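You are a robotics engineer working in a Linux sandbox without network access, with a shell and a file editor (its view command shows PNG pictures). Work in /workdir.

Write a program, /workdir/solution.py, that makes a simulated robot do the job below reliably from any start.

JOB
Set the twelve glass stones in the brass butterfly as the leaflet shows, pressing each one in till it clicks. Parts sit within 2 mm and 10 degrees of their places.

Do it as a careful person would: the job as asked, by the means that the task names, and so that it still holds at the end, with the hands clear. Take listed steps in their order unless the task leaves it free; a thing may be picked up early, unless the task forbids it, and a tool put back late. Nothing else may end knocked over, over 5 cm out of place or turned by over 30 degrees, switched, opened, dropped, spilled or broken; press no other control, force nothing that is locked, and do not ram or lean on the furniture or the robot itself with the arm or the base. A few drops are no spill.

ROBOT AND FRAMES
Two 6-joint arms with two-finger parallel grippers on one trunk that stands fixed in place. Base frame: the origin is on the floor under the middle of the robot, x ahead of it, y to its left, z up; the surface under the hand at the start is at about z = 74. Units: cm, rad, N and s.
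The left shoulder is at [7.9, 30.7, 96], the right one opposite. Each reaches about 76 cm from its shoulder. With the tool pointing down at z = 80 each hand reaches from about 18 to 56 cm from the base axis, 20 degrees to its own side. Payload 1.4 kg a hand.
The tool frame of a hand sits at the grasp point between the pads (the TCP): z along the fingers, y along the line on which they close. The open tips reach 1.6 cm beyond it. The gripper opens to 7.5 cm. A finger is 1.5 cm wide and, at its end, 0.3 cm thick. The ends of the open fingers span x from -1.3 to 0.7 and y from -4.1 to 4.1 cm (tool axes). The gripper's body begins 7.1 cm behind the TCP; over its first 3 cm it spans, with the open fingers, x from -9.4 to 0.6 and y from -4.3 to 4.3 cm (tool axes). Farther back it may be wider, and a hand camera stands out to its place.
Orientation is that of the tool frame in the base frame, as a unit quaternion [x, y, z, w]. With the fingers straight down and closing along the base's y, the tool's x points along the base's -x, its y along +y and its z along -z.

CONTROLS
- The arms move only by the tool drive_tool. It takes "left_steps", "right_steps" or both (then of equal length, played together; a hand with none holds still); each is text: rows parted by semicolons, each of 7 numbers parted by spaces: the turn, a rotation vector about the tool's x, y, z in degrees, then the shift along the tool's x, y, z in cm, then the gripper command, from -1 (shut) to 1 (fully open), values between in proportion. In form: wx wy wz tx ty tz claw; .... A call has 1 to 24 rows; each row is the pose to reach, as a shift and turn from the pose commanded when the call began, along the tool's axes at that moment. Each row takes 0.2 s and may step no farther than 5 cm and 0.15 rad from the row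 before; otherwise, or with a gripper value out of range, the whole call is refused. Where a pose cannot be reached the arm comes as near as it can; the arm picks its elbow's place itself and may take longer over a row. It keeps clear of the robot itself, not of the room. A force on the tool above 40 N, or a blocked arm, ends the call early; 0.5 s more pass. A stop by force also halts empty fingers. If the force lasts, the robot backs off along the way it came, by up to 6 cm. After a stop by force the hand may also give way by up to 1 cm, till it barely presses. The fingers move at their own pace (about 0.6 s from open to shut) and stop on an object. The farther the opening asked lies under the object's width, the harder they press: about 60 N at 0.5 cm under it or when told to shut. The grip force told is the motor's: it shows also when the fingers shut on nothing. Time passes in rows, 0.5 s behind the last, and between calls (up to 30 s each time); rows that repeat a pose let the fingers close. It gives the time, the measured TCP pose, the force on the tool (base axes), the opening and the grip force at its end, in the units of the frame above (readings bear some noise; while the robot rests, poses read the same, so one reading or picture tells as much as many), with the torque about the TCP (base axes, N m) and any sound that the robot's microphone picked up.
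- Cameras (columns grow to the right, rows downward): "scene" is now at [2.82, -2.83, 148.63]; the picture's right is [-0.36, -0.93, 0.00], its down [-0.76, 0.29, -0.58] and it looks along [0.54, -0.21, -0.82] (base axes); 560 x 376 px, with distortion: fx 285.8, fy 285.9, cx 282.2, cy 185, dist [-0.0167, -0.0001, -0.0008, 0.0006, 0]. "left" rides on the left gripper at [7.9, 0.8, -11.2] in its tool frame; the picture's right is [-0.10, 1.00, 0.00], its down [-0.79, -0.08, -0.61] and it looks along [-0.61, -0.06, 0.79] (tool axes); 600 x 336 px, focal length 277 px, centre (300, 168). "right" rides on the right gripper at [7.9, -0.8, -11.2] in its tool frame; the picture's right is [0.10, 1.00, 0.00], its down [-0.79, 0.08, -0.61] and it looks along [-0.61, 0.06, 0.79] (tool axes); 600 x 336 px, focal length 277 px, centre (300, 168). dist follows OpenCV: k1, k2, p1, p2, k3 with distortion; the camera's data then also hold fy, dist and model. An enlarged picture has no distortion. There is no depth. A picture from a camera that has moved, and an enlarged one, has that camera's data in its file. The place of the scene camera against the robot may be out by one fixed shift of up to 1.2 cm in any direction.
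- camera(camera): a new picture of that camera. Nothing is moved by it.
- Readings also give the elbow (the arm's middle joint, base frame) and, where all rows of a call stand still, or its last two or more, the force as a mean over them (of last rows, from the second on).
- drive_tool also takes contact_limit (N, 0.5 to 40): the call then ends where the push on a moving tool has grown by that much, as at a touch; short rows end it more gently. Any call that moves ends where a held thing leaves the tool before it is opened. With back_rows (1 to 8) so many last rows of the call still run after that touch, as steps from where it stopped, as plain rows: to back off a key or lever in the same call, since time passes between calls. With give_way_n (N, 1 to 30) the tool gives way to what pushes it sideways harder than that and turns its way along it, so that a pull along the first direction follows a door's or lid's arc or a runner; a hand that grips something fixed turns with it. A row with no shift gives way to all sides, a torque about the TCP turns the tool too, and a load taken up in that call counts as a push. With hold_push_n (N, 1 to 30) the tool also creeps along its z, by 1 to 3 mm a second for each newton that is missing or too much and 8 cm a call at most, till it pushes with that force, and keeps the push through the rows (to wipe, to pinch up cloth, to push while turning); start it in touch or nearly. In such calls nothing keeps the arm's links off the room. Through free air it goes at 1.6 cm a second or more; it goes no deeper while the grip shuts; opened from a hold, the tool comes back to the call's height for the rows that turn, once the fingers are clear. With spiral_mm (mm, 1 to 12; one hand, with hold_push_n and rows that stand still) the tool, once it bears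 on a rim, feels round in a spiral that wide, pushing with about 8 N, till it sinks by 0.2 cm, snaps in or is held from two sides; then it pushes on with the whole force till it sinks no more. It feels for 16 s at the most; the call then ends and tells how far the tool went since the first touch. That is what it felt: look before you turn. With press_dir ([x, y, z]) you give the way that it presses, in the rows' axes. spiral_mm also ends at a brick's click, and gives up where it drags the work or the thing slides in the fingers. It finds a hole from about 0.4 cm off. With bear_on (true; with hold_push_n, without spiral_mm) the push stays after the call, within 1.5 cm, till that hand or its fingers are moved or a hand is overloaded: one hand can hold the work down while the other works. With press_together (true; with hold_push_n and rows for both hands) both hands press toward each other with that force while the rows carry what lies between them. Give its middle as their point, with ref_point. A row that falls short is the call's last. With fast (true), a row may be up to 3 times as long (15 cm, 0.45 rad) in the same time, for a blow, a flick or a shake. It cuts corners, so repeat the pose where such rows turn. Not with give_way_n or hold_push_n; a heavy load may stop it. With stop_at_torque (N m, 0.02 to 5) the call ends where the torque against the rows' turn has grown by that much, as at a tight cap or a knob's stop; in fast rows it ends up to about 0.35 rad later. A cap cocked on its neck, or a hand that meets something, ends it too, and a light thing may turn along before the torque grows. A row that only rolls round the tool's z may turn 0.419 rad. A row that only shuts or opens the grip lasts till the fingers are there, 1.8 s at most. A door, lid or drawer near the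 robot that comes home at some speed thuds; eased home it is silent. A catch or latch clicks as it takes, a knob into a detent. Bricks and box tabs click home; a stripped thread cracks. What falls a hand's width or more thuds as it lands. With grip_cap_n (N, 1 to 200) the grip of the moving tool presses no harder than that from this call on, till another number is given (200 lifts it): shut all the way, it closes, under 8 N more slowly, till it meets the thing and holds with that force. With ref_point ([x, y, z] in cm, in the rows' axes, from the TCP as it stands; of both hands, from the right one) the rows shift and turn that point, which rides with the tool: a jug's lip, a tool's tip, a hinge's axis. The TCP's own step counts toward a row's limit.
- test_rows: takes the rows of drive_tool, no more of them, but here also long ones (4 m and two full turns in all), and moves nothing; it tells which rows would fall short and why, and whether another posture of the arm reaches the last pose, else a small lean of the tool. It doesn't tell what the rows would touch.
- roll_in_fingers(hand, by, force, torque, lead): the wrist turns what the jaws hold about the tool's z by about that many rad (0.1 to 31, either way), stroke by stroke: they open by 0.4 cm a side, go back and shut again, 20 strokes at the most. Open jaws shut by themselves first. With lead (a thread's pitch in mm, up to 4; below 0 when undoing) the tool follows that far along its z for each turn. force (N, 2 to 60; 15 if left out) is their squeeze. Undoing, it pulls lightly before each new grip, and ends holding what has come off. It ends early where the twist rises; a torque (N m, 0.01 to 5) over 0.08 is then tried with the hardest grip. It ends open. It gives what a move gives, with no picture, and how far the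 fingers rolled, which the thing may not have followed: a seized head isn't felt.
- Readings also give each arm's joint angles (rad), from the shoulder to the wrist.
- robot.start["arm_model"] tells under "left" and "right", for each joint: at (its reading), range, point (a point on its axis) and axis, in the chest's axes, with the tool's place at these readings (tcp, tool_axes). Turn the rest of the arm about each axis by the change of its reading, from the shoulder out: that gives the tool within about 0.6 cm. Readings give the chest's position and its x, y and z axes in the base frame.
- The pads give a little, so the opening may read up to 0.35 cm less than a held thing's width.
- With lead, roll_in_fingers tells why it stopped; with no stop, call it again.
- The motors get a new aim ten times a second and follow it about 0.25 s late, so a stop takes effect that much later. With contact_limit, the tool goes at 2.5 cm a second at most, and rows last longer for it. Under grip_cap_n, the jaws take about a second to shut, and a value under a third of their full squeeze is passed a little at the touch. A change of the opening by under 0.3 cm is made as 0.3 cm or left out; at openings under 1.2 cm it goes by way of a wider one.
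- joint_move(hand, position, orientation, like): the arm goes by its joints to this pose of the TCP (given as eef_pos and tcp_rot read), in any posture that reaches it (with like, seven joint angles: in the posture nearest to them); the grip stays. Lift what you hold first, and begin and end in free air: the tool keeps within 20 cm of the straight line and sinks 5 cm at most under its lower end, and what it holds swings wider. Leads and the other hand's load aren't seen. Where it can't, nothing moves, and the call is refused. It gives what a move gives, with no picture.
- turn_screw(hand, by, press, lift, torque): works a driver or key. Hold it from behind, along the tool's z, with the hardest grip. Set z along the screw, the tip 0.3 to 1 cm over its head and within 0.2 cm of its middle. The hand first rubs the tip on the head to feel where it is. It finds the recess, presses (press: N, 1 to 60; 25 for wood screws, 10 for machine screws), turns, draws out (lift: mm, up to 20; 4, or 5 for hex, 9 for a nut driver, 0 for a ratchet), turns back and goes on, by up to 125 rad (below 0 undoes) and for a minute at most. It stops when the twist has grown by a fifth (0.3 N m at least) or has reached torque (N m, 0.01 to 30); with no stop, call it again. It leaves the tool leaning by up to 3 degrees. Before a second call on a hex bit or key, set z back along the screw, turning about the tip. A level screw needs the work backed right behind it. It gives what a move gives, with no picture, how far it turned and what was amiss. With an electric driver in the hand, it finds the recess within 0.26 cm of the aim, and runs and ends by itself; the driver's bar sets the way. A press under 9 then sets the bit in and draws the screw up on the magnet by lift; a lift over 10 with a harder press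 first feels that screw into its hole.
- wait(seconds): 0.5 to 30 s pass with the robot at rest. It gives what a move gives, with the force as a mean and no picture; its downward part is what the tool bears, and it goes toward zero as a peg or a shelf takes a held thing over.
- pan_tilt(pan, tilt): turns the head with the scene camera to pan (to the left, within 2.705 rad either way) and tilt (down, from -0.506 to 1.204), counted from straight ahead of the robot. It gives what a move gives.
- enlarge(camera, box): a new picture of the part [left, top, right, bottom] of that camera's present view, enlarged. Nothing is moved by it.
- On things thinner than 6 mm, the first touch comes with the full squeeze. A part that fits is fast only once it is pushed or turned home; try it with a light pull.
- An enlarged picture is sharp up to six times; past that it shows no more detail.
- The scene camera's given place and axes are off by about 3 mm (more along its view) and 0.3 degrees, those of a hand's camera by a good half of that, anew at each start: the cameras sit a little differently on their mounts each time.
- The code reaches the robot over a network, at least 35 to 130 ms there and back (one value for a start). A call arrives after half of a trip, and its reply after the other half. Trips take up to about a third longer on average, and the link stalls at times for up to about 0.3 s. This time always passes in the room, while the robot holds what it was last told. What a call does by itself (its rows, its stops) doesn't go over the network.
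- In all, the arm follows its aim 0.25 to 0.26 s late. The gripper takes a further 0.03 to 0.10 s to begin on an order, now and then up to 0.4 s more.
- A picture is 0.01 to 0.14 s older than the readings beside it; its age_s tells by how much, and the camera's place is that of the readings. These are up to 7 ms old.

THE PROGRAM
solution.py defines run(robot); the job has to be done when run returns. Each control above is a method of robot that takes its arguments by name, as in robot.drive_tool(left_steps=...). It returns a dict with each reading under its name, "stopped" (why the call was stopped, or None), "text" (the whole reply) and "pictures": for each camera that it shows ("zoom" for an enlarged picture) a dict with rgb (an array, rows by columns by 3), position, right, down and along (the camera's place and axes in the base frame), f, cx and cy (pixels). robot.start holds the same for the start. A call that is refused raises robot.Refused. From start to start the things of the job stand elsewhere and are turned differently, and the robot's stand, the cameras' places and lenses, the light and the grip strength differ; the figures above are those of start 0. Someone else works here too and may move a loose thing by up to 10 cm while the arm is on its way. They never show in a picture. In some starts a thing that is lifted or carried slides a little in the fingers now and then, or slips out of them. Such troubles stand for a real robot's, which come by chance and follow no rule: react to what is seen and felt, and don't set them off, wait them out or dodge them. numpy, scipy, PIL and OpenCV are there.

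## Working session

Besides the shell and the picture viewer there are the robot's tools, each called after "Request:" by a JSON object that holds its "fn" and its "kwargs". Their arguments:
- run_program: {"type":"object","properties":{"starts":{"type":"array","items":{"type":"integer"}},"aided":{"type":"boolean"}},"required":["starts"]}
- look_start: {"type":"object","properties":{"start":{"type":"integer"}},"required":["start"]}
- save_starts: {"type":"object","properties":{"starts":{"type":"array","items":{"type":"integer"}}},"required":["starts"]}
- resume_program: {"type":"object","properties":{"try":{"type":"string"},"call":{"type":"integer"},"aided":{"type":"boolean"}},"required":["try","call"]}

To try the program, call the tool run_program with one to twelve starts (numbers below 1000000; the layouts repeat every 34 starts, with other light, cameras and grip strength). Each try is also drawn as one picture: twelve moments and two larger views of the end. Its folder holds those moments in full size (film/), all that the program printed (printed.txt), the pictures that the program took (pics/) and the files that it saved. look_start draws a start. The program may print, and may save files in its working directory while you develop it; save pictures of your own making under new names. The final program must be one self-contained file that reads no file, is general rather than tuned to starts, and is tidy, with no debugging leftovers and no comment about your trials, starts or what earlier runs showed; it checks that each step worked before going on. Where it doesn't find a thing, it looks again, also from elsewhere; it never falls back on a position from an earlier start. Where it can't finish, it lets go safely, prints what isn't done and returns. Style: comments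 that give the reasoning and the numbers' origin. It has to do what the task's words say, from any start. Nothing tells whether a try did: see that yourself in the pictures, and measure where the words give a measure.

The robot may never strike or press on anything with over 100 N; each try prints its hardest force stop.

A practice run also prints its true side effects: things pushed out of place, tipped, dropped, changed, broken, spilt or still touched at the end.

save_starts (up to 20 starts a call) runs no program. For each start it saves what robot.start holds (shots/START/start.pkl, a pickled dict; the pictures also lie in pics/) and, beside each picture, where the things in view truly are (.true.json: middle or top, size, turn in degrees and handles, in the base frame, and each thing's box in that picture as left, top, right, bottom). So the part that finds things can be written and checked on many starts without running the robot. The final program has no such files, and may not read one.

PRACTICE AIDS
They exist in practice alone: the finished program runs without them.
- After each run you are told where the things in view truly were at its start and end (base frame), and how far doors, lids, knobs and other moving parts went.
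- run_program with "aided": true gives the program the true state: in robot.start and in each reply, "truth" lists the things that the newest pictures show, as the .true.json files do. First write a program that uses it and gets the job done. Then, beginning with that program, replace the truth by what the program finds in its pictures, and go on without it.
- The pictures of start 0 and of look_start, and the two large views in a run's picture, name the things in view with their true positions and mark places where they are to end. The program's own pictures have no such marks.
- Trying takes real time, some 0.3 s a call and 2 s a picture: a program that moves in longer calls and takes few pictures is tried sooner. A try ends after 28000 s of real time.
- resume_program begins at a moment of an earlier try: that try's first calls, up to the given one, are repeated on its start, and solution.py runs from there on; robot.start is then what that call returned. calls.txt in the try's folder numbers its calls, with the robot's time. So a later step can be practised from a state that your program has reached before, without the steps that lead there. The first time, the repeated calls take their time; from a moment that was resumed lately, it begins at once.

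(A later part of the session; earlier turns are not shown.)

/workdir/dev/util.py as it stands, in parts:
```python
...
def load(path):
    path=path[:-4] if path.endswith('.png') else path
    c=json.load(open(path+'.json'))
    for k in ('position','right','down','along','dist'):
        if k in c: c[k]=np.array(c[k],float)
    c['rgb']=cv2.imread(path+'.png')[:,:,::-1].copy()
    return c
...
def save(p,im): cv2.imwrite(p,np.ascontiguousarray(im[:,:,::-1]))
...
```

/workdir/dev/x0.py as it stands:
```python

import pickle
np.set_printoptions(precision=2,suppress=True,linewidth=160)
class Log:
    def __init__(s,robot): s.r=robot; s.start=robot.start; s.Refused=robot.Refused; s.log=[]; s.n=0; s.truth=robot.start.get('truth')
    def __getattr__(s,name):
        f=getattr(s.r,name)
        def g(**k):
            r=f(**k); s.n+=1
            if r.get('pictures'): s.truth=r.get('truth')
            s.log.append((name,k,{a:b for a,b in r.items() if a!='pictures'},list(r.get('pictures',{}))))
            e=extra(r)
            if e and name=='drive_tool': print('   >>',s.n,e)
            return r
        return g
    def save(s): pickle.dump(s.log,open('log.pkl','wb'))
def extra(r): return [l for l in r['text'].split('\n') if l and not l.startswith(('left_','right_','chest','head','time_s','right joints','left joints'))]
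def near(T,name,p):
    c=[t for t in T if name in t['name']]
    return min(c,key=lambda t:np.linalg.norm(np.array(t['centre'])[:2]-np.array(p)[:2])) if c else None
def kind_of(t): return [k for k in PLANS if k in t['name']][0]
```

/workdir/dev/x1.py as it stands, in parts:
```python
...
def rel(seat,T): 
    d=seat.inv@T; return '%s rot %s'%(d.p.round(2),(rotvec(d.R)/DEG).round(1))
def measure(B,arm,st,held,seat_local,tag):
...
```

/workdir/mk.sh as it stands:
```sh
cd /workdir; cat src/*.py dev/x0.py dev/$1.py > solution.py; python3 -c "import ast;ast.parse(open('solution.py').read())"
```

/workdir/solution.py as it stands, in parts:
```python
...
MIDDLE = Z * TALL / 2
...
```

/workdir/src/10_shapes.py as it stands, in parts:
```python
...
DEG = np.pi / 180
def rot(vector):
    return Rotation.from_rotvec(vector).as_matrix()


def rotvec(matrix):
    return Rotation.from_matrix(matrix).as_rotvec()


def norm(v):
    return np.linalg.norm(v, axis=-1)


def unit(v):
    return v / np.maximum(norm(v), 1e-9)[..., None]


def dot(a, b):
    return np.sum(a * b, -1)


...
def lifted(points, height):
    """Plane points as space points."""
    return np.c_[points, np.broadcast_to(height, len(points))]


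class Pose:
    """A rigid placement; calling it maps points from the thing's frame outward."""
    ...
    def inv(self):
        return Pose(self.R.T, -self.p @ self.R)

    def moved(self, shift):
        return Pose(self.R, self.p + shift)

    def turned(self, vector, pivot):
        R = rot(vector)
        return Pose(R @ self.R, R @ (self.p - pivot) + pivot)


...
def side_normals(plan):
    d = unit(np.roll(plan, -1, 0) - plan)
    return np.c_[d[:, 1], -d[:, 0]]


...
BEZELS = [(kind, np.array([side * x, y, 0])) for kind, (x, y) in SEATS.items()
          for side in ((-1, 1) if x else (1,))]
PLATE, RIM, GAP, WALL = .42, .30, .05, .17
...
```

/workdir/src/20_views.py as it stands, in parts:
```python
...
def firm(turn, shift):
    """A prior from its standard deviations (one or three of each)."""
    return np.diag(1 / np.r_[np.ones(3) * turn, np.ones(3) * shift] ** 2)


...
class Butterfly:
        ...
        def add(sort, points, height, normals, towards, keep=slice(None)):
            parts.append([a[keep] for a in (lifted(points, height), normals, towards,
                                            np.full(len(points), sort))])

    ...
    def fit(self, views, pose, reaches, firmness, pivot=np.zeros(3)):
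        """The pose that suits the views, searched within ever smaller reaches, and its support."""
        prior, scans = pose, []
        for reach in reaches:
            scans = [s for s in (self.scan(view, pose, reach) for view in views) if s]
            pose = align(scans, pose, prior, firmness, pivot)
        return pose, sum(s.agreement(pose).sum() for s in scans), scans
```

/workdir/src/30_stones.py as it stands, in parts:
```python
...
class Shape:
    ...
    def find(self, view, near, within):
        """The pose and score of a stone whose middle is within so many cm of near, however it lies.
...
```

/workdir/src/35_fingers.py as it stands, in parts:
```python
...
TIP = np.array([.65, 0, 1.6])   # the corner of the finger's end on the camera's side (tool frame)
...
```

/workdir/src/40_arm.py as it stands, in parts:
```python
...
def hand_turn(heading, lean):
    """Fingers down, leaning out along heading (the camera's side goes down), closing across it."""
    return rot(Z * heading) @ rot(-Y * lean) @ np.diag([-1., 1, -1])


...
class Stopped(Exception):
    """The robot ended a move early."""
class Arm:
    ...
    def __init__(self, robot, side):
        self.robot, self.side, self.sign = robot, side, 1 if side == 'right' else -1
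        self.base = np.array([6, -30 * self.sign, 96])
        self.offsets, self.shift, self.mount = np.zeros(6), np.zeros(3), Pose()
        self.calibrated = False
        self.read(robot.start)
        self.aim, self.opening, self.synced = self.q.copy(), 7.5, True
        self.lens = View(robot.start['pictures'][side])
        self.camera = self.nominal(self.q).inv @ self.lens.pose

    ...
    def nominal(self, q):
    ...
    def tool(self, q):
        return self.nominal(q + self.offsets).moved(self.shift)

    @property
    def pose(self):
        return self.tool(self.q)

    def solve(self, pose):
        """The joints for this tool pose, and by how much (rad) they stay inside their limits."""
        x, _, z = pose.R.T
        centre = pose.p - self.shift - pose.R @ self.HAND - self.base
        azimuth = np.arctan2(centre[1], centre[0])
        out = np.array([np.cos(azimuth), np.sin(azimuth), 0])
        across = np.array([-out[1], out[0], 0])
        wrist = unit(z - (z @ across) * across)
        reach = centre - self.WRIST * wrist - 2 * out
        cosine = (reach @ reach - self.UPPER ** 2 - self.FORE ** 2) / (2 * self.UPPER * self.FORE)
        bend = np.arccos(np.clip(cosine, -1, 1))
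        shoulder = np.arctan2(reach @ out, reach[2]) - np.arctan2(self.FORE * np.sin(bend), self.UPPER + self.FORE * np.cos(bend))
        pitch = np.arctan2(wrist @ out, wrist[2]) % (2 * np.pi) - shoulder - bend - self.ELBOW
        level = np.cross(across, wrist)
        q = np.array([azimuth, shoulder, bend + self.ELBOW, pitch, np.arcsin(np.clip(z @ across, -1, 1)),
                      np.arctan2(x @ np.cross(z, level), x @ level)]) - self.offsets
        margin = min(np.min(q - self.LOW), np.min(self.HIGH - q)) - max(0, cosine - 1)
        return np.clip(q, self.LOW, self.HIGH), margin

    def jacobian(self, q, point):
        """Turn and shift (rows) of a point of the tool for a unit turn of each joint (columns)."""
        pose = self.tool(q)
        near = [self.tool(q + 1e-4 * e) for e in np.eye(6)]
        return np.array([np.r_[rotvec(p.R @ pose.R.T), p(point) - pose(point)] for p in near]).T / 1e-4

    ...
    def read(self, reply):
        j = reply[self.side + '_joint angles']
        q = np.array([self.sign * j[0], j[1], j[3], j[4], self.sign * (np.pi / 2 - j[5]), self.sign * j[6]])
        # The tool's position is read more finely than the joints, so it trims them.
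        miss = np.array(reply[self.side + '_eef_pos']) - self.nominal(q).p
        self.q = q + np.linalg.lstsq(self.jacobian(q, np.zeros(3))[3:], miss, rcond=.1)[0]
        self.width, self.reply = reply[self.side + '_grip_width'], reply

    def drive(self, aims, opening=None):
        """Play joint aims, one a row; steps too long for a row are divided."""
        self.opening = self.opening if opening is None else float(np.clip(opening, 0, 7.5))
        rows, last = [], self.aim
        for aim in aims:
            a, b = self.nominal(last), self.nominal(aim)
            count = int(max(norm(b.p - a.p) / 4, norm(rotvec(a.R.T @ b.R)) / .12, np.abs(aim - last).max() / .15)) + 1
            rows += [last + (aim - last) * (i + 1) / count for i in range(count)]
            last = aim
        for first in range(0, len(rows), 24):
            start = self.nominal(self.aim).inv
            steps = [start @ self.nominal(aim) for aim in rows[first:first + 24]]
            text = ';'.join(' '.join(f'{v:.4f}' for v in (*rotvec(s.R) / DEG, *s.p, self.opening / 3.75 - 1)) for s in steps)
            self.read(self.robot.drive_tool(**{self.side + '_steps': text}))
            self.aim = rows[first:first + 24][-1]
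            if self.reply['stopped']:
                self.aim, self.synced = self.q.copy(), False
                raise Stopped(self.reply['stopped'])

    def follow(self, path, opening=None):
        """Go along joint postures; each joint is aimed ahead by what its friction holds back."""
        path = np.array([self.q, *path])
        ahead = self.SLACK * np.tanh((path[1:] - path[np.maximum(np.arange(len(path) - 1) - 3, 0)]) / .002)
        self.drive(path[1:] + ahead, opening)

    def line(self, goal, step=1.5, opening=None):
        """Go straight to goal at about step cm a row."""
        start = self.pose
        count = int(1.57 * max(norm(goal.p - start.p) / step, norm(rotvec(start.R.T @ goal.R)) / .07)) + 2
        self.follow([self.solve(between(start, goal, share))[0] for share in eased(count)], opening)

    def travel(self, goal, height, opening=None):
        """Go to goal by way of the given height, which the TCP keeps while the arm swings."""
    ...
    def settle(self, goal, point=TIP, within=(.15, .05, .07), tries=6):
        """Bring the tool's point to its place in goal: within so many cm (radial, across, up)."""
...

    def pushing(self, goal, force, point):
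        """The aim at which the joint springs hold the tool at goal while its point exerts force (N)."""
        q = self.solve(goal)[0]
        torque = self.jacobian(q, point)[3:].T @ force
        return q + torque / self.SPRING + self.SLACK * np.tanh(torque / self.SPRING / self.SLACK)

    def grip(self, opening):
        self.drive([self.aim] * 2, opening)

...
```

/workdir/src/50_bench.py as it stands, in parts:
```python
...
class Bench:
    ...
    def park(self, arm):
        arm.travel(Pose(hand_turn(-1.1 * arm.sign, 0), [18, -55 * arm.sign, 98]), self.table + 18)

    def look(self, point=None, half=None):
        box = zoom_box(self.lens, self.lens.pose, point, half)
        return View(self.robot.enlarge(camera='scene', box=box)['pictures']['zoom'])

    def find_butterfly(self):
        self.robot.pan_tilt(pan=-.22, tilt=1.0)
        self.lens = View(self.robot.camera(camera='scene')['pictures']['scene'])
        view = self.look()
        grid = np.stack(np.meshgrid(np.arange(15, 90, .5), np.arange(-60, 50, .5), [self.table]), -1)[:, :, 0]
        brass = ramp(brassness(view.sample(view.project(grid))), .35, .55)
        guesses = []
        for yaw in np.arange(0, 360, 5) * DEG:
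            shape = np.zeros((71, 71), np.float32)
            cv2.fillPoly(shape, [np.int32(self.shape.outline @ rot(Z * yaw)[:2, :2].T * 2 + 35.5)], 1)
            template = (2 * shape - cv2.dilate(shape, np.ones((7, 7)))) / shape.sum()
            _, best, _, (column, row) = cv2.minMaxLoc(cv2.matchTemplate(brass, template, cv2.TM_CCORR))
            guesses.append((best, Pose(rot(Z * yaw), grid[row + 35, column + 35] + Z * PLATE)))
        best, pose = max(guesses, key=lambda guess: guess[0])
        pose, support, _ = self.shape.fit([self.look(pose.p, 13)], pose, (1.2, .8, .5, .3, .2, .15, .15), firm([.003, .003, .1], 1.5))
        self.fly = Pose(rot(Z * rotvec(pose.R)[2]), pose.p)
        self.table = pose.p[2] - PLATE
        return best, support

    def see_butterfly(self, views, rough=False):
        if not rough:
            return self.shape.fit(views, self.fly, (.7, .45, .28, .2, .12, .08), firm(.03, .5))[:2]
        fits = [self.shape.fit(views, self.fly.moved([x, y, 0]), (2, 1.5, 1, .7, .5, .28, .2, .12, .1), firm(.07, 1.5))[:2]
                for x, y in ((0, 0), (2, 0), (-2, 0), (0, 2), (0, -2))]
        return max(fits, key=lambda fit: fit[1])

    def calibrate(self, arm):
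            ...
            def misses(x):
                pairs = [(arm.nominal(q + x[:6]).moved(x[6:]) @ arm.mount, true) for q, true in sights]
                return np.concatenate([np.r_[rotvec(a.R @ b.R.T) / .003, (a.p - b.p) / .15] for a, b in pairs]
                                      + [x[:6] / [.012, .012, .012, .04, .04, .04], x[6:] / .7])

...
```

```bash
cd /workdir && python3 - <<'EOF'
s=open('src/40_arm.py').read()
s=s.replace("""        return self.nominal(q + self.offsets).moved(self.shift)
""","""        return self.nominal(q + self.offsets).moved(self.shifted(q))

    def shifted(self, q):
        \"\"\"The constant part of the error, which fades as the elbow straightens and cannot produce it.\"\"\"
        outward = abs(self.shift[0] * np.cos(q[0]) + self.shift[1] * np.sin(q[0]))
        return self.shift * min(1, 3.9 * np.sin((q[2] - self.ELBOW) / 2) / max(outward, .01))
""")
old=s[s.index("    def solve(self, pose):"):s.index("        azimuth = np.arctan2(centre[1], centre[0])")]
s=s.replace(old,'''    def solve(self, pose):
        """The joints for this tool pose, and by how much (rad) they stay inside their limits."""
        shift = self.shift
        for _ in range(4):
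            q, margin = self.joints(pose.moved(-shift))
            shift, last = self.shifted(q), shift
            if norm(shift - last) < .01:
                break
        return q, margin

    def joints(self, pose):
        x, _, z = pose.R.T
        centre = pose.p - pose.R @ self.HAND - self.base
''')
old=s[s.index("            if self.reply['stopped']:"):s.index("    def follow(")]
s=s.replace(old,'''            if self.reply['stopped']:
                self.aim = self.q.copy()
                raise Stopped(self.reply['stopped'])
            if 'hand out of reach' in self.reply['text']:
                # The robot's command is now unknown; a move to where the tool stands makes it known again.
                here = self.nominal(self.q)
                self.aim = self.q.copy()
                self.read(self.robot.joint_move(hand=self.side, position=here.p.tolist(),
                                                orientation=Rotation.from_matrix(here.R).as_quat().tolist()))
                raise Stopped('out of reach')

''')
old=s[s.index("    def pushing("):s.index("    def grip(")]
s=s.replace(old,'''    def pushing(self, goal, force, point):
        """The aim at which the joint springs hold the tool at goal while its point exerts force (N)."""
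        q = self.solve(goal)[0]
        return q + self.jacobian(q, point)[3:].T @ force / self.SPRING

''')
s=s.replace("self.aim, self.opening, self.synced = self.q.copy(), 7.5, True","self.aim, self.opening = self.q.copy(), 7.5")
open('src/40_arm.py','w').write(s)
s=open('src/50_bench.py').read()
s=s.replace("""                pairs = [(arm.nominal(q + x[:6]).moved(x[6:]) @ arm.mount, true) for q, true in sights]""","""                arm.offsets, arm.shift = x[:6], x[6:]
                pairs = [(arm.tool(q) @ arm.mount, true) for q, true in sights]""")
open('src/50_bench.py','w').write(s)
EOF
cat > dev/x3.py <<'EOF'
def grip_pose(h,lean,height=.45):
    R=hand_turn(h,lean); d=.6-.55*lean/(45*DEG)
    return Pose(R,-d*rot(Z*h)@X+Z*height-R@TIP)
def headings(st):
    n=side_normals(st.plan); a=np.arctan2(n[:,1],n[:,0])-np.pi/2; w=2*dot(n,st.plan)
    if st.kind=='purple': return [(np.pi/2,1.6),(-np.pi/2,1.6)]
    if st.kind=='black': return [(x,y) for x,y in zip(a,w) if y<2]
    return list(zip(a,w))
def see_held(B,arm,st,held,view):
    across=held(st.points)[:,1]; shown=np.abs(across-held(MIDDLE)[1])<arm.width/2-.08
    T,sc=st.fit(view,arm.pose@held,(.3,.2,.12,.08,.06,.06),firm(.05,.3),shown)
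    return arm.pose.inv@T,sc
def rel(seat,T): 
    d=seat.inv@T; return '%s rot %s'%(d.p.round(2),(rotvec(d.R)/DEG).round(1))
def measure(B,arm,st,held):
    v=arm.look((arm.pose@held)(MIDDLE),4.); F,sup=B.see_butterfly([v]); held2,sc=see_held(B,arm,st,held,v)
    return F,held2,sc,sup
def pick(B,arm,t,lean):
    st=B.stones[kind_of(t)]; P=np.array(t['centre'])+B.tshift
    b=np.arctan2(P[1]-arm.base[1],P[0]-arm.base[0])
    R=hand_turn(b,lean); goal=Pose(R,P-R@TIP+Z*3.5-R[:,2]+R[:,0])
    if arm.solve(goal)[1]<.1 or norm((goal@arm.camera).p[:2]-arm.base[:2])<17 or (goal@arm.camera).p[0]<19: return None
    arm.travel(goal,B.table+9,5.)
    T,sc=st.find(arm.look(P,3.2),P,1.5); print(st.kind,'found',T.p,(rotvec(T.R)/DEG).round(0),round(sc,2),'pred',P-MIDDLE)
    if T.R[2,2]<.98 or sc<.55: return None
    T=Pose(rot(Z*np.arctan2(T.R[1,0],T.R[0,0])),T.p)
    h,w=max(headings(st),key=lambda hw:np.cos(hw[0]+rotvec(T.R)[2]-b)); G=grip_pose(h,lean)
    if arm.solve(T@G)[1]<.1: return None
    arm.line((T@G).moved(Z*1.6),opening=w+1.2); arm.settle((T@G).moved(Z*1.6),within=(.3,.15,.3),tries=2)
    T2,sc=st.fit(arm.look(T(MIDDLE),2.5),T,(.4,.3,.2,.12,.08,.06),firm([.01,.01,.1],.5)); print('  again',T2.p-T.p,round(sc,2)); T=T2
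    if sc<.5: return None
    arm.line(T@G,.4); n=B.robot.n; ok=arm.settle(T@G); print('  settled',ok,B.robot.n-n,arm.pose(TIP)-(T@G)(TIP))
    held=arm.pose.inv@T; arm.grip(0); print('  width',arm.width,w)
    arm.line(arm.pose.moved(Z*2.5))
    held2,sc=see_held(B,arm,st,held,arm.look((arm.pose@held)(MIDDLE),2.5)); print('  held',rel(held,held2),round(sc,2),'middle',held2(MIDDLE))
    return held2 if sc>.4 else None
def run(robot):
    robot=Log(robot); B=Bench(robot); B.res=[]
    try: go(B,robot)
    finally: robot.save(); pickle.dump(B.res,open('res.pkl','wb'))
def trial(B,arm,st,held,S,F,method,off):
    seat=F@S; out=rot(Z*arm.q[0]); d={'in':-out[:,0],'out':out[:,0],'side':out[:,1],'flat':out[:,0],'spiral':out[:,0]}[method]
    tilt=0 if method in('flat','spiral') else 11*DEG; back=.25*(tilt>0)
    if len(st.plan)<16:
        n=side_normals(st.plan); dirs=unit(n+np.roll(n,1,0))
        k=np.argmax(lifted(dirs,0)@seat.R.T@d); u=seat.R@np.r_[dirs[k],0]; e=np.r_[st.plan[k],0]
        if st.kind=='black': tilt*=.75
    else: u=d; e=np.r_[st.plan[np.argmax(lifted(st.plan,0)@seat.R.T@d)],0]
    goal=seat.moved(out@np.r_[off,0])
    def at(tilt,back,up): return goal.turned(np.cross(Z,u)*tilt,goal(e)).moved(Z*up-back*u)@held.inv
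    up=at(tilt,back,RIM+.15)
    if arm.solve(up)[1]<.15: return None
    arm.line(up,.4); n=B.robot.n; arm.settle(up,held(e),(.12,.06,.12),4); n=B.robot.n-n
    real=out.T@(arm.pose(held(e))-up(held(e)))+np.r_[off,0]
    if method=='spiral':
        arm.line(at(0,0,RIM),.3)
        r=B.robot.drive_tool(**{arm.side+'_steps':';'.join(['0 0 0 0 0 0 -1']*3)},hold_push_n=4,spiral_mm=4,press_dir=list(map(float,arm.nominal(arm.aim).R.T@-Z))); arm.read(r); arm.aim=arm.q.copy()
    else:
        path=[(at(tilt,back,z),0*Z) for z in np.linspace(RIM+.1,RIM-.1,3)]
        if tilt:
            path+=[(at(tilt,back,.15),-f*Z) for f in (.7,1.4)]
            path+=[(at(tilt,back*(1-s),.15),-1.5*Z+1.5*s*u) for s in (.3,.6,1)]
            path+=[(at(tilt,0,.15),-1.5*Z+1.5*rot(Z*a*DEG)@u) for a in (30,60,30,-30,-60,-30,0)]
            path+=[(at(tilt*(1-s),0,.15*(1-s)),-(1.5+1.5*s)*Z+(1.5-.5*s)*u) for s in (.2,.4,.6,.8,1,1)]
            path+=[(at(0,0,0),-3*Z)]*2
        else:
            path+=[(at(0,0,.1),-f*Z) for f in (.7,1.4)]
            path+=[(at(0,0,.1),-1.5*Z+min(1.6,.5+.15*i)*rot(Z*i*.8)@u) for i in range(16)]+[(at(0,0,0),-3*Z)]*3
        arm.follow([arm.pushing(p,f,held.p) for p,f in path])
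    e_=extra(arm.reply)
    F2,held2,sc,sup=measure(B,arm,st,held); D=(F2@S).inv@arm.pose@held2
    print('  %-6s off %s n%d ->'%(method,real.round(2),n),rel(F2@S,arm.pose@held2),'held',rel(held,held2),'%.2f'%sc,int(sup),'fly',(F2.p-F.p).round(2),'#',B.robot.n)
    T=B.robot.truth; tr=near(T,st.kind,seat.p-B.tshift); fl=near(T,'butterfly',[0,0])
    B.res.append((st.kind,method,real,D.p,rotvec(D.R),tr and tr['centre'],tr and tr['tilt'],fl and fl['centre'],arm.q.copy(),F2.p-F.p))
    return F2,held2,D,any('snap' in x for x in e_)
def go(B,robot):
    for a in B.arms: B.park(a)
    print(B.find_butterfly(),B.fly.p,rotvec(B.fly.R)/DEG); B.look(); T=robot.truth
    B.tshift=B.fly.p-Z*(PLATE-.35)-near(T,'butterfly',[0,0])['centre']; print(B.tshift)
    arm=B.arms[0]; B.calibrate(arm); rng=np.random.default_rng(int(B.fly.p[0]*100)); used=set(); count=0
    L=[t for t in T if 'stone' in t['name'] and t['tilt']<3 and norm(np.array(t['centre'])-B.fly.p)>13 and t['centre'][1]<8]; rng.shuffle(L)
    for t in L:
        st=B.stones[kind_of(t)]; lean=(20,32)[count%2]*DEG
        if st.kind in used or count>=4: continue
        seat=min((s for k,s in BEZELS if k==st.kind),key=lambda s:norm(B.fly(s)-arm.base))
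        if any(norm((np.array(o['centre'])+B.tshift-B.fly(seat))[:2])<3.5 for o in T if 'stone' in o['name']): continue
        held=pick(B,arm,t,lean)
        if held is None: arm.grip(5); continue
        used.add(st.kind); count+=1
        S=max((w.moved(seat) for w in st.twins),key=lambda S:(lambda q,m:min(m,.3)-.1*abs(q[5]))(*arm.solve(B.fly@S@held.inv)))
        print('  lean',lean/DEG,'margin',arm.solve(B.fly@S@held.inv))
        arm.travel((B.fly@S).moved(Z*1.2)@held.inv,B.table+8)
        F,held,sc,sup=measure(B,arm,st,held); snap=False; D=None
        for i in range(16):
            r=trial(B,arm,st,held,S,F,('in','out','side','flat')[i%4],rng.normal(0,[.13,.08])*(i<12))
            if r is None: continue
            F,held,D,snap=r
            if snap or (i>=12 and D.p[2]<.15): break
            arm.line((F@S).moved(Z*.8)@held.inv,.4)
        if not snap and D is not None and D.p[2]<.15:
            for force in (5,7,9,11,14,17,20,24,28):
                a0=arm.aim; a1=arm.pushing(F@S@held.inv,-force*Z,held.p); a1=a1+arm.SLACK*np.tanh((a1-arm.q)/.02); arm.drive([a0+(a1-a0)*s for s in np.linspace(0,1,4)[1:]])
                e=extra(arm.reply)
                if e: break
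            F,held,sc,sup=measure(B,arm,st,held); print('  PRESS',st.kind,force,e,rel(F@S,arm.pose@held),arm.reply['right_force'])
        a0=arm.aim; arm.drive([a0+(arm.q-a0)*s for s in np.linspace(0,1,5)[1:]])
        arm.grip(arm.width+1); arm.line(arm.pose.moved(Z*2.5),.6)
EOF
sh mk.sh x3; python3 - <<'EOF'
import json
for s in range(34):
    T=json.load(open(f'/workdir/shots/{s}/pics/000_scene.true.json'))['things']; b=[t for t in T if 'butterfly' in t['name']][0]; print(s,b['centre'][:2],end=' | ')
EOF
```

```text
0 [63.3, -16.1] | 1 [49.8, -16.5] | 2 [55.5, -16.0] | 3 [46.0, -6.2] | 4 [52.2, -19.1] | 5 [55.5, 3.8] | 6 [63.4, -20.3] | 7 [47.8, -26.9] | 8 [55.1, -25.2] | 9 [45.1, -26.8] | 10 [60.4, 0.0] | 11 [56.2, -18.3] | 12 [50.8, -8.6] | 13 [53.6, -8.0] | 14 [54.0, 5.4] | 15 [55.1, -19.2] | 16 [61.1, -14.6] | 17 [55.9, -7.1] | 18 [44.1, -0.2] | 19 [55.3, -4.3] | 20 [45.0, -16.6] | 21 [59.0, -13.1] | 22 [48.8, -15.5] | 23 [58.6, -13.0] | 24 [49.8, 0.5] | 25 [58.3, -13.8] | 26 [64.0, 2.2] | 27 [58.1, 4.8] | 28 [55.0, -17.9] | 29 [53.9, -13.0] | 30 [59.5, -7.7] | 31 [52.0, -8.4] | 32 [49.5, -15.2] | 33 [48.4, -9.0] | 
```

Request:
{"fn": "run_program", "kwargs": {"starts": [1,7,20,22], "aided": true}}

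```text
start 1: the program ran to its end; ended at 880 s after 511 calls; force stops 0; side effects: none; picture: runs/011_start1/film.png
truly, at the start (base frame, cm): brass butterfly middle [49.8, -16.5, 74.3], turned 89.0 degrees; oval purple stone middle [40.4, 2.8, 74.7], turned -19.0 degrees; long black stone middle [47.6, 7.4, 74.7], turned 54.0 degrees; large round blue stone middle [42.7, 17.9, 74.7], turned -126.0 degrees; large round blue stone middle [25.2, 12.7, 75.5], turned -68.0 degrees; square pink stone middle [27.3, 6.4, 75.5], turned 97.0 degrees; square pink stone middle [35.9, -2.8, 75.0], turned -4.0 degrees; medium round red stone middle [61.8, -4.0, 74.7], turned 84.0 degrees; medium round red stone middle [40.8, -4.8, 74.9], turned -147.0 degrees; six-sided green stone middle [39.9, -20.9, 74.7], turned 106.0 degrees; six-sided green stone middle [31.8, -0.6, 75.5], turned -36.0 degrees; small round white stone middle [46.6, -6.9, 75.4], turned -30.0 degrees; small round white stone middle [32.8, -9.1, 75.5], turned -44.0 degrees; brass candle holder middle [33.7, 43.4, 75.6], turned -90.0 degrees; brass candle holder middle [33.7, 38.1, 75.6], turned -90.0 degrees; ladybird figure middle [39.7, 43.4, 77.4], turned -90.0 degrees
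truly, at the end (base frame, cm): brass butterfly middle [49.5, -16.6, 74.3], turned 84.0 degrees; oval purple stone middle [47.3, -16.4, 75.2], turned -96.0 degrees; long black stone middle [45.8, 2.6, 74.7], turned 48.0 degrees; large round blue stone middle [42.7, 17.9, 74.7], turned -126.0 degrees; large round blue stone middle [25.2, 12.7, 75.5], turned -68.0 degrees; square pink stone middle [27.3, 6.4, 75.5], turned 97.0 degrees; square pink stone middle [36.0, -2.8, 75.0], turned -4.0 degrees; medium round red stone middle [46.1, -25.6, 75.0], turned 59.0 degrees; medium round red stone middle [40.5, -4.5, 74.7], turned -150.0 degrees; six-sided green stone middle [39.8, -20.9, 74.7], turned 108.0 degrees; six-sided green stone middle [52.6, -21.4, 75.1], turned -36.0 degrees; small round white stone middle [47.3, -6.9, 75.4], turned -34.0 degrees; small round white stone middle [55.4, -24.2, 75.0], turned -73.0 degrees; bracelet box middle [39.7, -34.5, 74.9], turned -4.0 degrees; butterfly leaflet middle [76.2, -8.6, 87.3], turned -89.0 degrees; pink mailer left inner wall middle [34.7, -44.6, 74.1], turned to -0.0 degrees (shut 90.0, open 0.0)
truly, parts that move: pink mailer left front ear turns from 90 (shut) to 0 (open) degrees: -0 at the start, -0 to -0 on the way, -0 at the end; pink mailer front wall turns from 90 (shut) to 0 (open) degrees: 0 at the start, 0 to 0 on the way, 0 at the end; pink mailer left outer wall turns from 90 (shut) to 0 (open) degrees: -0 at the start, -0 to -0 on the way, -0 at the end; pink mailer left inner wall turns from 90 (shut) to 0 (open) degrees: -0 at the start, -0 to -0 on the way, -0 at the end; pink mailer left wall top turns from 90 (shut) to 0 (open) degrees: -0 at the start, -0 to -0 on the way, -0 at the end

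  lean 32.0 margin (array([ 0.15,  0.76,  1.71,  0.05, -0.02, -0.03]), np.float64(1.2573644109100401))
  in     off [ 0.14 -0.03 -0.05] n2 -> [ 0.01 -0.01  0.13] rot [ 0.3  2.2 -0.2] held [ 0.13 -0.05 -0.05] rot [ 0.2  2.1 -0.1] 1.03 99 fly [-0.04  0.05 -0.07] # 416
  out    off [0.29 0.09 0.03] n4 -> [ 0.3  -0.04  0.01] rot [-0.3  0.   0. ] held [ 0.28 -0.04 -0.07] rot [ 0.  -0.2  0. ] 0.93 98 fly [ 0.02 -0.    0.11] # 424
  side   off [ 0.17 -0.01 -0.02] n1 -> [ 0.4  -0.06 -0.02] rot [-0.5 -0.5 -0.7] held [ 0.13 -0.01 -0.08] rot [ 0.1 -0.2 -0. ] 0.90 97 fly [-0.08 -0.05 -0.05] # 429
  flat   off [ 0.01 -0.11 -0.06] n3 -> [ 0.09 -0.59  0.24] rot [-0.7 -0.1  0.5] held [-0.02  0.05  0.02] rot [-0.2  0.5  0.4] 0.72 99 fly [-0.07  0.35 -0.04] # 437
  in     off [ 0.12 -0.01  0.08] n3 -> [ 0.48 -0.06 -0.08] rot [-0.2  0.2  0.5] held [ 0.09 -0.06 -0.03] rot [-0.  -0.  -0.4] 0.84 94 fly [-0.12 -0.16  0.  ] # 444
  out    off [-0.04 -0.16 -0.11] n1 -> [ 0.54 -0.07 -0.08] rot [-1.1 -1.6 -0.2] held [ 0.08  0.   -0.04] rot [-0.8 -0.6  0.2] 0.75 97 fly [ 0.03 -0.11  0.11] # 449
  side   off [ 0.15 -0.01 -0.  ] n1 -> [0.4  0.86 0.25] rot [ 1.1 -0.2  0.8] held [-0.13  0.02  0.05] rot [ 0.1  0.5 -0.1] 0.78 105 fly [ 0.02 -0.19 -0.16] # 454
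  flat   off [ 0.1  -0.25 -0.09] n2 -> [ 0.15 -0.83  0.25] rot [-0.4  0.1 -0.4] held [ 0.   -0.03  0.01] rot [ 0.3  0.6 -0.2] 0.66 95 fly [-0.09  0.37  0.01] # 461
  in     off [ 0.27 -0.13  0.04] n4 -> [ 0.58 -0.05 -0.11] rot [ 0.3 -0.3  1.5] held [ 0.18  0.03 -0.07] rot [ 0.3 -0.4  0.3] 0.72 94 fly [-0.14 -0.08  0.05] # 469
  out    off [ 0.07 -0.03  0.05] n2 -> [ 0.36 -0.04  0.11] rot [-1.  -0.5 -0.1] held [-0.15 -0.02  0.11] rot [-0.1  0.1 -0.1] 0.67 95 fly [-0.06 -0.13  0.13] # 475
  side   off [-0.02  0.01 -0.02] n0 -> [0.45 1.   0.22] rot [ 1.6 -0.4  0.9] held [ 0.01  0.03 -0.02] rot [ 0.4  0.2 -0.5] 0.66 119 fly [ 0.02 -0.15 -0.16] # 479
  flat   off [0.04 0.12 0.1 ] n1 -> [ 0.17 -0.33  0.25] rot [-1.1 -0.2 -0.4] held [-0.06 -0.    0.02] rot [-0.3  0.3  0.2] 0.85 98 fly [-0.09  0.32  0.02] # 485
  in     off [0.13 0.24 0.04] n4 -> [0.21 0.22 0.26] rot [0.2 1.  0.4] held [ 0.04 -0.04 -0.02] rot [-0.   1.6  0.5] 0.83 102 fly [ 0.04 -0.19 -0.01] # 493
  out    off [ 0.08  0.04 -0.04] n3 -> [ 0.59 -0.07 -0.07] rot [-0.3 -1.1 -0.3] held [ 0.2   0.01 -0.07] rot [ 0.2 -0.2 -0. ] 0.81 100 fly [ 0.1  -0.04  0.15] # 500
   >> 507 ['heard: snap']
  PRESS white 20 ['heard: snap'] [-1.24 -0.45 -1.09] rot [ 0.8 -0.3 -5.5] [3.2, 0.2, 16.3]

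start 7: the program ran to its end; ended at 683 s after 384 calls; force stops 0; side effects: none; picture: runs/011_start7/film.png
truly, at the start (base frame, cm): brass butterfly middle [47.8, -26.9, 74.3], turned -93.0 degrees; oval purple stone middle [39.2, -34.9, 75.0], turned -9.0 degrees; long black stone middle [31.5, -23.4, 75.5], turned 168.0 degrees; large round blue stone middle [53.3, -5.1, 74.7], turned 131.0 degrees; large round blue stone middle [43.1, 4.6, 74.7], turned 35.0 degrees; square pink stone middle [30.4, 1.1, 75.5], turned -101.0 degrees; square pink stone middle [43.5, -13.4, 74.7], turned 37.0 degrees; medium round red stone middle [42.5, -20.5, 75.3], turned -116.0 degrees; medium round red stone middle [47.9, -2.3, 74.7], turned 106.0 degrees; six-sided green stone middle [28.9, -35.5, 74.7], turned -64.0 degrees; six-sided green stone middle [22.5, 0.2, 74.7], turned 27.0 degrees; small round white stone middle [57.0, -11.8, 74.7], turned 17.0 degrees; small round white stone middle [38.4, -9.1, 74.7], turned 84.0 degrees; beige bead board middle [29.7, -13.0, 74.4], turned -90.0 degrees; brass candle holder middle [33.7, 17.5, 75.6], turned -90.0 degrees; daisy figure middle [39.7, 17.5, 77.1], turned -90.0 degrees
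truly, at the end (base frame, cm): brass butterfly middle [47.5, -27.3, 74.3], turned -89.0 degrees; oval purple stone middle [39.6, -35.8, 75.0], turned -6.0 degrees; long black stone middle [31.5, -23.4, 75.5], turned 168.0 degrees; large round blue stone middle [50.7, -32.5, 75.2], turned 114.0 degrees; large round blue stone middle [52.6, 2.4, 74.7], turned 39.0 degrees; square pink stone middle [53.8, -36.5, 75.2], turned -179.0 degrees; square pink stone middle [43.5, -13.4, 74.7], turned 37.0 degrees; medium round red stone middle [42.3, -21.5, 75.2], turned -113.0 degrees; medium round red stone middle [50.0, -36.6, 75.0], turned 67.0 degrees; six-sided green stone middle [28.9, -35.5, 74.7], turned -64.0 degrees; six-sided green stone middle [22.5, 0.2, 74.7], turned 27.0 degrees; small round white stone middle [57.0, -11.8, 74.7], turned 17.0 degrees; small round white stone middle [38.4, -9.1, 74.7], turned 84.0 degrees; bracelet box middle [39.7, -44.5, 74.9], turned -4.0 degrees; beige bead board middle [29.7, -13.0, 74.4], turned -90.0 degrees; butterfly leaflet middle [75.1, -16.9, 87.3], turned -90.0 degrees
truly, parts that move: pink mailer left inner wall turns from 90 (shut) to 0 (open) degrees: -0 at the start, -0 to -0 on the way, -0 at the end; pink mailer left wall top turns from 90 (shut) to 0 (open) degrees: -0 at the start, -0 to -0 on the way, -0 at the end; pink mailer left outer wall turns from 90 (shut) to 0 (open) degrees: -0 at the start, -0 to -0 on the way, -0 at the end; pink mailer left front ear turns from 90 (shut) to 0 (open) degrees: -0 at the start, -0 to -0 on the way, -0 at the end; pink mailer left lid wing turns from 90 (shut) to 0 (open) degrees: 0 at the start, 0 to 0 on the way, 0 at the end
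 rot [-0.  0. -0.] 0.72 258 fly [-0.15  0.15 -0.06] # 292
  out    off [ 0.15 -0.13 -0.06] n1 -> [-0.03 -0.01  0.17] rot [-0.  -0.  -0.1] held [-0.01 -0.01 -0.02] rot [ 0.2 -0.2 -0.1] 0.62 255 fly [ 0.01 -0.07  0.06] # 297
  side   off [-0.1   0.07 -0.03] n1 -> [-0.03 -0.02  0.17] rot [-0.2  0.1  0.4] held [0.   0.01 0.03] rot [ 0. -0.  0.] 0.62 258 fly [-0.11 -0.1  -0.05] # 302
  flat   off [ 0.05 -0.08 -0.02] n0 -> [-0.03 -0.03  0.17] rot [ 0.4 -0.1  0.6] held [ 0.02 -0.05 -0.02] rot [ 0.3 -0.2  0.4] 0.68 258 fly [-0.    0.05 -0.01] # 306
  in     off [ 0.11  0.06 -0.01] n2 -> [-0.07 -0.04  0.17] rot [-0.5  0.6 -0.3] held [-0.02  0.02  0.01] rot [-0.5  0.2 -0.2] 0.64 254 fly [0.01 0.05 0.01] # 312
  out    off [-0.06 -0.01 -0.19] n4 -> [-0.04 -0.02  0.18] rot [-0.1  0.3 -0. ] held [0.02 0.01 0.  ] rot [ 0.2 -0.  -0.1] 0.67 255 fly [ 0.04 -0.03  0.06] # 320
  side   off [-0.04 -0.02  0.05] n3 -> [-0.03 -0.03  0.17] rot [-0.5 -0.1  0.1] held [ 0.02  0.   -0.03] rot [-0.2 -0.1 -0.1] 0.65 256 fly [-0.06 -0.11 -0.08] # 327
  flat   off [-0.05  0.01 -0.09] n0 -> [-0.08 -0.02  0.17] rot [-0.3 -0.4  0. ] held [-0.04 -0.01  0.  ] rot [-0.2 -0.1 -0. ] 0.68 255 fly [-0.05  0.14  0.02] # 331
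  in     off [-0.44 -0.11  0.11] n0 -> [-0.6   0.05  0.47] rot [0.2 0.8 0.5] held [-0.03  0.01  0.05] rot [0.2 0.4 0.4] 0.72 276 fly [ 0.   -0.09 -0.02] # 335
  out    off [ 0.01 -0.03 -0.03] n4 -> [-0.04 -0.01  0.17] rot [-0.1 -0.1 -0.5] held [ 0.01 -0.02 -0.08] rot [ 0.  -0.2 -0.3] 0.67 256 fly [0.04 0.08 0.05] # 343
  side   off [0.05 0.   0.07] n2 -> [-0.02 -0.03  0.16] rot [-0.3  0.3 -0.1] held [0.03 0.03 0.  ] rot [-0.1  0.1 -0.2] 0.70 258 fly [-0.01 -0.17 -0.05] # 349
  flat   off [0.1  0.06 0.12] n0 -> [-0.03 -0.02  0.17] rot [ 0.5  0.  -0.1] held [-0.01 -0.01  0.03] rot [ 0.4 -0.   0. ] 0.73 261 fly [-0.02  0.19  0.01] # 353
  in     off [-0.07 -0.09  0.01] n4 -> [-0.03 -0.01  0.15] rot [-0.1 -0.2  0.1] held [ 0.07  0.03 -0.02] rot [-0.2 -0.5 -0.1] 0.71 256 fly [-0.04  0.05  0.  ] # 361
  out    off [-0.02 -0.02  0.  ] n2 -> [ 0.   -0.01  0.15] rot [-0.3  0.2  0.1] held [-0.06 -0.02  0.01] rot [-0.2  0.3  0.1] 0.60 257 fly [ 0.01 -0.02  0.09] # 367
  side   off [ 0.04  0.04 -0.  ] n4 -> [-0.03 -0.02  0.16] rot [-0.6  0.1  0.2] held [ 0.02  0.   -0.01] rot [-0.   0.1  0.1] 0.71 256 fly [-0.02 -0.14 -0.08] # 375
  flat   off [0.02 0.05 0.08] n0 -> [-0.03 -0.03  0.15] rot [-0.1 -0.4 -0.2] held [-0.    0.02 -0.  ] rot [-0.1 -0.1 -0.1] 0.73 257 fly [-0.03  0.19 -0.01] # 379

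start 20: the program ran to its end; ended at 691 s after 380 calls; force stops 0; side effects: none; picture: runs/011_start20/film.png
truly, at the start (base frame, cm): brass butterfly middle [45.0, -16.6, 74.3], turned -87.0 degrees; oval purple stone middle [38.2, 6.5, 74.7], turned -24.0 degrees; long black stone middle [43.0, -5.6, 74.7], turned 159.0 degrees; large round blue stone middle [25.1, -3.8, 75.5], turned -152.0 degrees; large round blue stone middle [35.4, -29.2, 74.7], turned 89.0 degrees; square pink stone middle [48.9, -39.6, 74.7], turned 169.0 degrees; square pink stone middle [35.5, -1.4, 74.7], turned 86.0 degrees; medium round red stone middle [33.0, 7.9, 74.7], turned -166.0 degrees; medium round red stone middle [34.6, -17.6, 74.7], turned -24.0 degrees; six-sided green stone middle [41.5, -14.4, 75.3], turned 67.0 degrees; six-sided green stone middle [23.4, -35.6, 74.7], turned -102.0 degrees; small round white stone middle [50.6, -14.4, 74.7], turned -26.0 degrees; small round white stone middle [39.7, -19.6, 75.0], turned 37.0 degrees; daisy figure middle [34.7, 17.5, 77.1], turned -90.0 degrees; brass candle holder middle [28.7, 17.5, 75.6], turned -90.0 degrees; cream candle middle [40.7, 17.5, 77.9], turned -90.0 degrees
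truly, at the end (base frame, cm): brass butterfly middle [45.1, -16.4, 74.3], turned -84.0 degrees; oval purple stone middle [47.3, -16.2, 75.2], turned -85.0 degrees; long black stone middle [43.0, -5.6, 74.7], turned 159.0 degrees; large round blue stone middle [25.1, -3.8, 75.5], turned -152.0 degrees; large round blue stone middle [35.4, -29.2, 74.7], turned 89.0 degrees; square pink stone middle [52.1, -25.1, 75.1], turned -175.0 degrees; square pink stone middle [35.5, -1.4, 74.7], turned 86.0 degrees; medium round red stone middle [48.4, -25.5, 75.2], turned 161.0 degrees; medium round red stone middle [34.6, -17.6, 74.7], turned -24.0 degrees; six-sided green stone middle [41.6, -14.5, 75.3], turned 72.0 degrees; six-sided green stone middle [23.4, -35.6, 74.7], turned -102.0 degrees; small round white stone middle [50.6, -14.2, 74.7], turned -24.0 degrees; small round white stone middle [39.8, -19.5, 75.0], turned 39.0 degrees; beige bead board middle [24.2, -13.4, 74.4], turned -94.0 degrees; butterfly leaflet middle [70.4, -9.2, 87.3], turned -91.0 degrees; daisy centre plate middle [37.7, 51.0, 75.0], turned -90.0 degrees
truly, parts that move: pink mailer left inner wall turns from 90 (shut) to 0 (open) degrees: -0 at the start, -0 to -0 on the way, -0 at the end; pink mailer left wall top turns from 90 (shut) to 0 (open) degrees: -0 at the start, -0 to -0 on the way, -0 at the end; pink mailer left outer wall turns from 90 (shut) to 0 (open) degrees: -0 at the start, -0 to -0 on the way, -0 at the end; pink mailer left front ear turns from 90 (shut) to 0 (open) degrees: -0 at the start, -0 to -0 on the way, -0 at the end; pink mailer left lid wing turns from 90 (shut) to 0 (open) degrees: 0 at the start, 0 to 0 on the way, 0 at the end
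.19 0.12] rot [ 0.9 -0.8  0.6] 0.09 283 fly [ 0.01  0.02 -0.09] # 279
  out    off [-0.11 -0.02  0.01] n3 -> [0.01 0.27 0.33] rot [-0.9  0.  -0.1] held [-0.03 -0.09 -0.04] rot [-1.   0.2 -0.4] 0.65 290 fly [-0.   -0.04  0.06] # 286
  side   off [-0.23  0.17 -0.11] n4 -> [-0.    0.15  0.25] rot [-0.   1.3 -0.1] held [ 0.01 -0.09 -0.09] rot [-0.5  0.3 -0.3] 0.75 280 fly [-0.02  0.02 -0.05] # 294
  flat   off [-0.09  0.13 -0.06] n4 -> [-0.    0.13  0.23] rot [0.5 0.8 0.1] held [-0.01 -0.04 -0.04] rot [-0.2  0.9  0.1] 0.75 279 fly [-0.03  0.11 -0.02] # 302
  in     off [-0.07  0.05 -0.1 ] n3 -> [0.02 0.08 0.19] rot [ 0.6 -0.2 -0.1] held [ 0.   -0.04 -0.06] rot [ 0.7 -0.3 -0.1] 0.77 283 fly [ 0.04 -0.06  0.03] # 309
  out    off [-0.01 -0.03 -0.08] n3 -> [-0.02  0.07  0.21] rot [-1.2 -0.4 -0.9] held [-0.    0.03  0.03] rot [-1.1 -0.1 -0.8] 0.69 282 fly [-0.03  0.06  0.08] # 316
  side   off [-0.04  0.01 -0.01] n3 -> [-0.    0.09  0.2 ] rot [0.2 0.3 1.1] held [-0.   -0.03 -0.  ] rot [ 0.3 -0.1  0.7] 0.73 275 fly [ 0.05 -0.08 -0.07] # 323
  flat   off [-0.01 -0.02 -0.06] n1 -> [0.02 0.08 0.19] rot [ 0.9 -0.  -0.2] held [ 0.01 -0.01  0.01] rot [ 0.9 -0.1  0. ] 0.88 276 fly [-0.09  0.18 -0.03] # 328
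  in     off [-0.18 -0.03 -0.1 ] n2 -> [0.02 0.08 0.2 ] rot [-0.3 -0.3  0.4] held [-0.03  0.02 -0.01] rot [-0.4 -0.3  0.4] 0.74 279 fly [ 0.04 -0.08  0.02] # 334
  out    off [-0.01  0.02 -0.06] n1 -> [0.01 0.1  0.22] rot [-0.1  0.3  0. ] held [ 0.05  0.02 -0.  ] rot [-0.3  0.3 -0. ] 0.68 280 fly [0.04 0.03 0.04] # 339
  side   off [ 0.14 -0.03  0.06] n1 -> [0.02 0.1  0.21] rot [-0.2  1.1  0.1] held [-0.05 -0.01  0.01] rot [-0.2  0.4 -0.3] 0.81 275 fly [ 0.05 -0.11 -0.03] # 344
  flat   off [-0.01  0.27 -0.07] n4 -> [0.02 0.1  0.22] rot [ 0.6 -0.1 -0.1] held [0.04 0.01 0.01] rot [-0.  -0.4  0.2] 0.77 278 fly [-0.09  0.22 -0.04] # 352
  in     off [-0.21  0.03 -0.1 ] n4 -> [0.02 0.1  0.2 ] rot [ 0.  -0.1 -0.1] held [-0.   -0.01  0.  ] rot [ 0.  -0.1 -0. ] 0.74 279 fly [ 0.04 -0.13  0.03] # 360
  out    off [-0.09 -0.01 -0.08] n0 -> [0.01 0.13 0.24] rot [ 0.3 -0.5  0. ] held [0.02 0.04 0.  ] rot [ 0.2 -0.4  0. ] 0.79 279 fly [-0.05 -0.04  0.03] # 364
  side   off [-0.06  0.02 -0.08] n0 -> [-0.05 -0.02  0.44] rot [-4.3  1.7 -0.2] held [-0.05 -0.02  0.05] rot [-4.1  1.  -0.3] 1.06 273 fly [-0.01 -0.03 -0.06] # 368
  flat   off [-0.12  0.17 -0.02] n4 -> [0.   0.14 0.26] rot [-0.5 -0.2 -0.2] held [-0.01 -0.05  0.  ] rot [-0.8 -0.2  0.1] 1.02 273 fly [-0.06  0.2   0.02] # 376

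start 22: the program ran to its end; ended at 859 s after 480 calls; force stops 0; side effects: none; picture: runs/011_start22/film.png
truly, at the start (base frame, cm): brass butterfly middle [48.8, -15.5, 74.3], turned -88.0 degrees; oval purple stone middle [41.7, -21.0, 75.3], turned -105.0 degrees; long black stone middle [52.0, -6.0, 75.4], turned 11.0 degrees; large round blue stone middle [31.6, -14.9, 75.5], turned -179.0 degrees; large round blue stone middle [50.8, -42.9, 74.7], turned -95.0 degrees; square pink stone middle [41.4, -38.1, 74.7], turned -175.0 degrees; square pink stone middle [23.0, -25.5, 75.2], turned 62.0 degrees; medium round red stone middle [48.6, -30.3, 74.7], turned -163.0 degrees; medium round red stone middle [47.6, -15.6, 75.4], turned -65.0 degrees; six-sided green stone middle [46.2, 3.7, 74.7], turned 9.0 degrees; six-sided green stone middle [53.9, -15.6, 75.0], turned -173.0 degrees; small round white stone middle [31.6, 4.6, 74.7], turned 114.0 degrees; small round white stone middle [22.2, -7.9, 74.7], turned -42.0 degrees; beige bead board middle [29.7, -18.0, 74.4], turned -90.0 degrees; brass candle holder middle [33.7, 12.5, 75.6], turned -90.0 degrees; daisy figure middle [39.7, 12.5, 77.1], turned -90.0 degrees
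truly, at the end (base frame, cm): brass butterfly middle [48.2, -15.9, 74.3], turned -91.0 degrees; oval purple stone middle [41.0, -20.7, 75.0], turned -98.0 degrees; long black stone middle [52.5, -6.1, 75.0], turned -1.0 degrees; large round blue stone middle [31.6, -14.9, 75.5], turned -179.0 degrees; large round blue stone middle [51.3, -21.2, 75.2], turned -67.0 degrees; square pink stone middle [54.3, -25.3, 75.1], turned -179.0 degrees; square pink stone middle [23.0, -25.5, 75.2], turned 62.0 degrees; medium round red stone middle [50.5, -25.3, 75.2], turned -163.0 degrees; medium round red stone middle [47.1, -15.9, 75.4], turned -67.0 degrees; six-sided green stone middle [44.5, -20.3, 75.0], turned 29.0 degrees; six-sided green stone middle [53.4, -16.1, 75.0], turned -175.0 degrees; small round white stone middle [31.6, 4.6, 74.7], turned 114.0 degrees; small round white stone middle [22.2, -7.9, 74.7], turned -42.0 degrees; butterfly leaflet middle [76.0, -23.1, 87.3], turned -96.0 degrees; beige bead board middle [29.7, -18.0, 74.4], turned -90.0 degrees; bracelet box middle [39.7, -49.5, 74.9], turned -4.0 degrees
truly, parts that move: pink mailer left inner wall turns from 90 (shut) to 0 (open) degrees: -0 at the start, -0 to -0 on the way, -0 at the end; pink mailer left wall top turns from 90 (shut) to 0 (open) degrees: -0 at the start, -0 to -0 on the way, -0 at the end; pink mailer left outer wall turns from 90 (shut) to 0 (open) degrees: -0 at the start, -0 to -0 on the way, -0 at the end; pink mailer left front ear turns from 90 (shut) to 0 (open) degrees: -0 at the start, -0 to -0 on the way, -0 at the end; pink mailer left lid wing turns from 90 (shut) to 0 (open) degrees: 0 at the start, 0 to 0 on the way, 0 at the end
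6 -0.02  1.45]
  lean 32.0 margin (array([ 0.12,  0.73,  1.79, -0.  , -0.03,  0.04]), np.float64(1.210733064767888))
  in     off [0.09 0.14 0.02] n0 -> [0.34 0.03 0.55] rot [-0.3 -0.6  0. ] held [-0.   -0.05  0.03] rot [-0.   0.1  0.1] 0.63 69 fly [-0.13 -0.02 -0.06] # 389
  out    off [0.24 0.09 0.21] n4 -> [1.01 0.99 0.58] rot [ 1.1 -1.8  0.8] held [ 0.01  0.04 -0.04] rot [ 0.1  0.1 -0.2] 0.64 69 fly [ 0.17 -0.26  0.06] # 397
  side   off [-0.13 -0.07  0.07] n0 -> [0.13 0.02 0.53] rot [ 0.6 -0.5 -0.5] held [-0.07 -0.01  0.03] rot [ 0.2  0.  -0. ] 0.74 71 fly [-0.15  0.01 -0.04] # 401
  flat   off [ 0.32 -0.16  0.14] n4 -> [ 0.7  -0.05  0.57] rot [ 0.4 -0.8  0.1] held [-0.01 -0.01  0.03] rot [-0.   0.4  0.1] 0.76 72 fly [-0.03  0.2  -0.02] # 410
  in     off [ 0.06 -0.    0.02] n4 -> [ 0.31 -0.05  0.53] rot [ 0.3 -0.7 -0.1] held [ 0.04  0.01 -0.05] rot [ 0.  -0.3 -0. ] 0.74 74 fly [-0.04  0.01 -0.03] # 418
  out    off [-0.24  0.08 -0.02] n0 -> [-0.28  0.01  0.25] rot [-0.9  0.5  1.1] held [ 0.05 -0.02  0.01] rot [-0.4  0.1  0.8] 0.55 75 fly [ 0.07 -0.2   0.13] # 422
  side   off [-0.3   0.01 -0.09] n4 -> [-0.18  0.01  0.21] rot [ 0.7  0.2 -0.7] held [ 0.07  0.03 -0.03] rot [ 0.6 -0.3 -0.6] 0.62 75 fly [-0.02 -0.04 -0.05] # 430
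  flat   off [-0.08 -0.04 -0.03] n4 -> [-0.06  0.03  0.16] rot [0.  0.3 0.1] held [ 0.09  0.04 -0.07] rot [-0.3 -0.1  0.3] 0.50 74 fly [-0.05  0.14 -0.03] # 439
  in     off [-0.11 -0.18 -0.12] n3 -> [-0.04 -0.02  0.15] rot [0.6 0.1 0.1] held [ 0.08 -0.02  0.02] rot [ 0.2 -0.  -0.2] 0.54 72 fly [0.02 0.03 0.  ] # 446
  out    off [-0.08  0.1   0.11] n3 -> [0.01 0.04 0.14] rot [ 0.  -0.4  0.2] held [ 0.02 -0.02 -0.04] rot [ 0.3 -0.2 -0.1] 0.58 73 fly [ 0.05 -0.16  0.11] # 453
  side   off [-0.04 -0.03 -0.09] n0 -> [ 0.33  0.03 -0.01] rot [-0.6 -0.5 -0.2] held [ 0.31  0.02 -0.12] rot [-0.9 -0.7 -0.6] 0.67 74 fly [-0.08 -0.   -0.08] # 457
  flat   off [-0.01  0.1   0.02] n0 -> [0.22 0.05 0.07] rot [ 0.5 -0.3  0.9] held [-0.05 -0.03  0.02] rot [-0.   0.   0.7] 0.61 74 fly [-0.15  0.22  0.01] # 462
  in     off [ 0.05 -0.01  0.04] n0 -> [-0.1   0.09  0.16] rot [-0.4 -1.  -0.5] held [ 0.22  0.03 -0.1 ] rot [ 0.4 -0.4 -0.3] 0.54 54 fly [ 0.29 -0.16 -0.11] # 466
  out    off [ 0.06 -0.02  0.05] n1 -> [-0.08  0.09  0.12] rot [-0.4 -0.2 -0.5] held [-0.08  0.03  0.01] rot [-0.2 -0.  -0.8] 0.68 56 fly [-0.06 -0.22  0.19] # 471
   >> 476 ['heard: snap']
  PRESS pink 14 ['heard: snap'] [-1.07 -0.81 -0.82] rot [-0.2  0.4 -1.3] [-3.1, 0.5, 14.5]
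```

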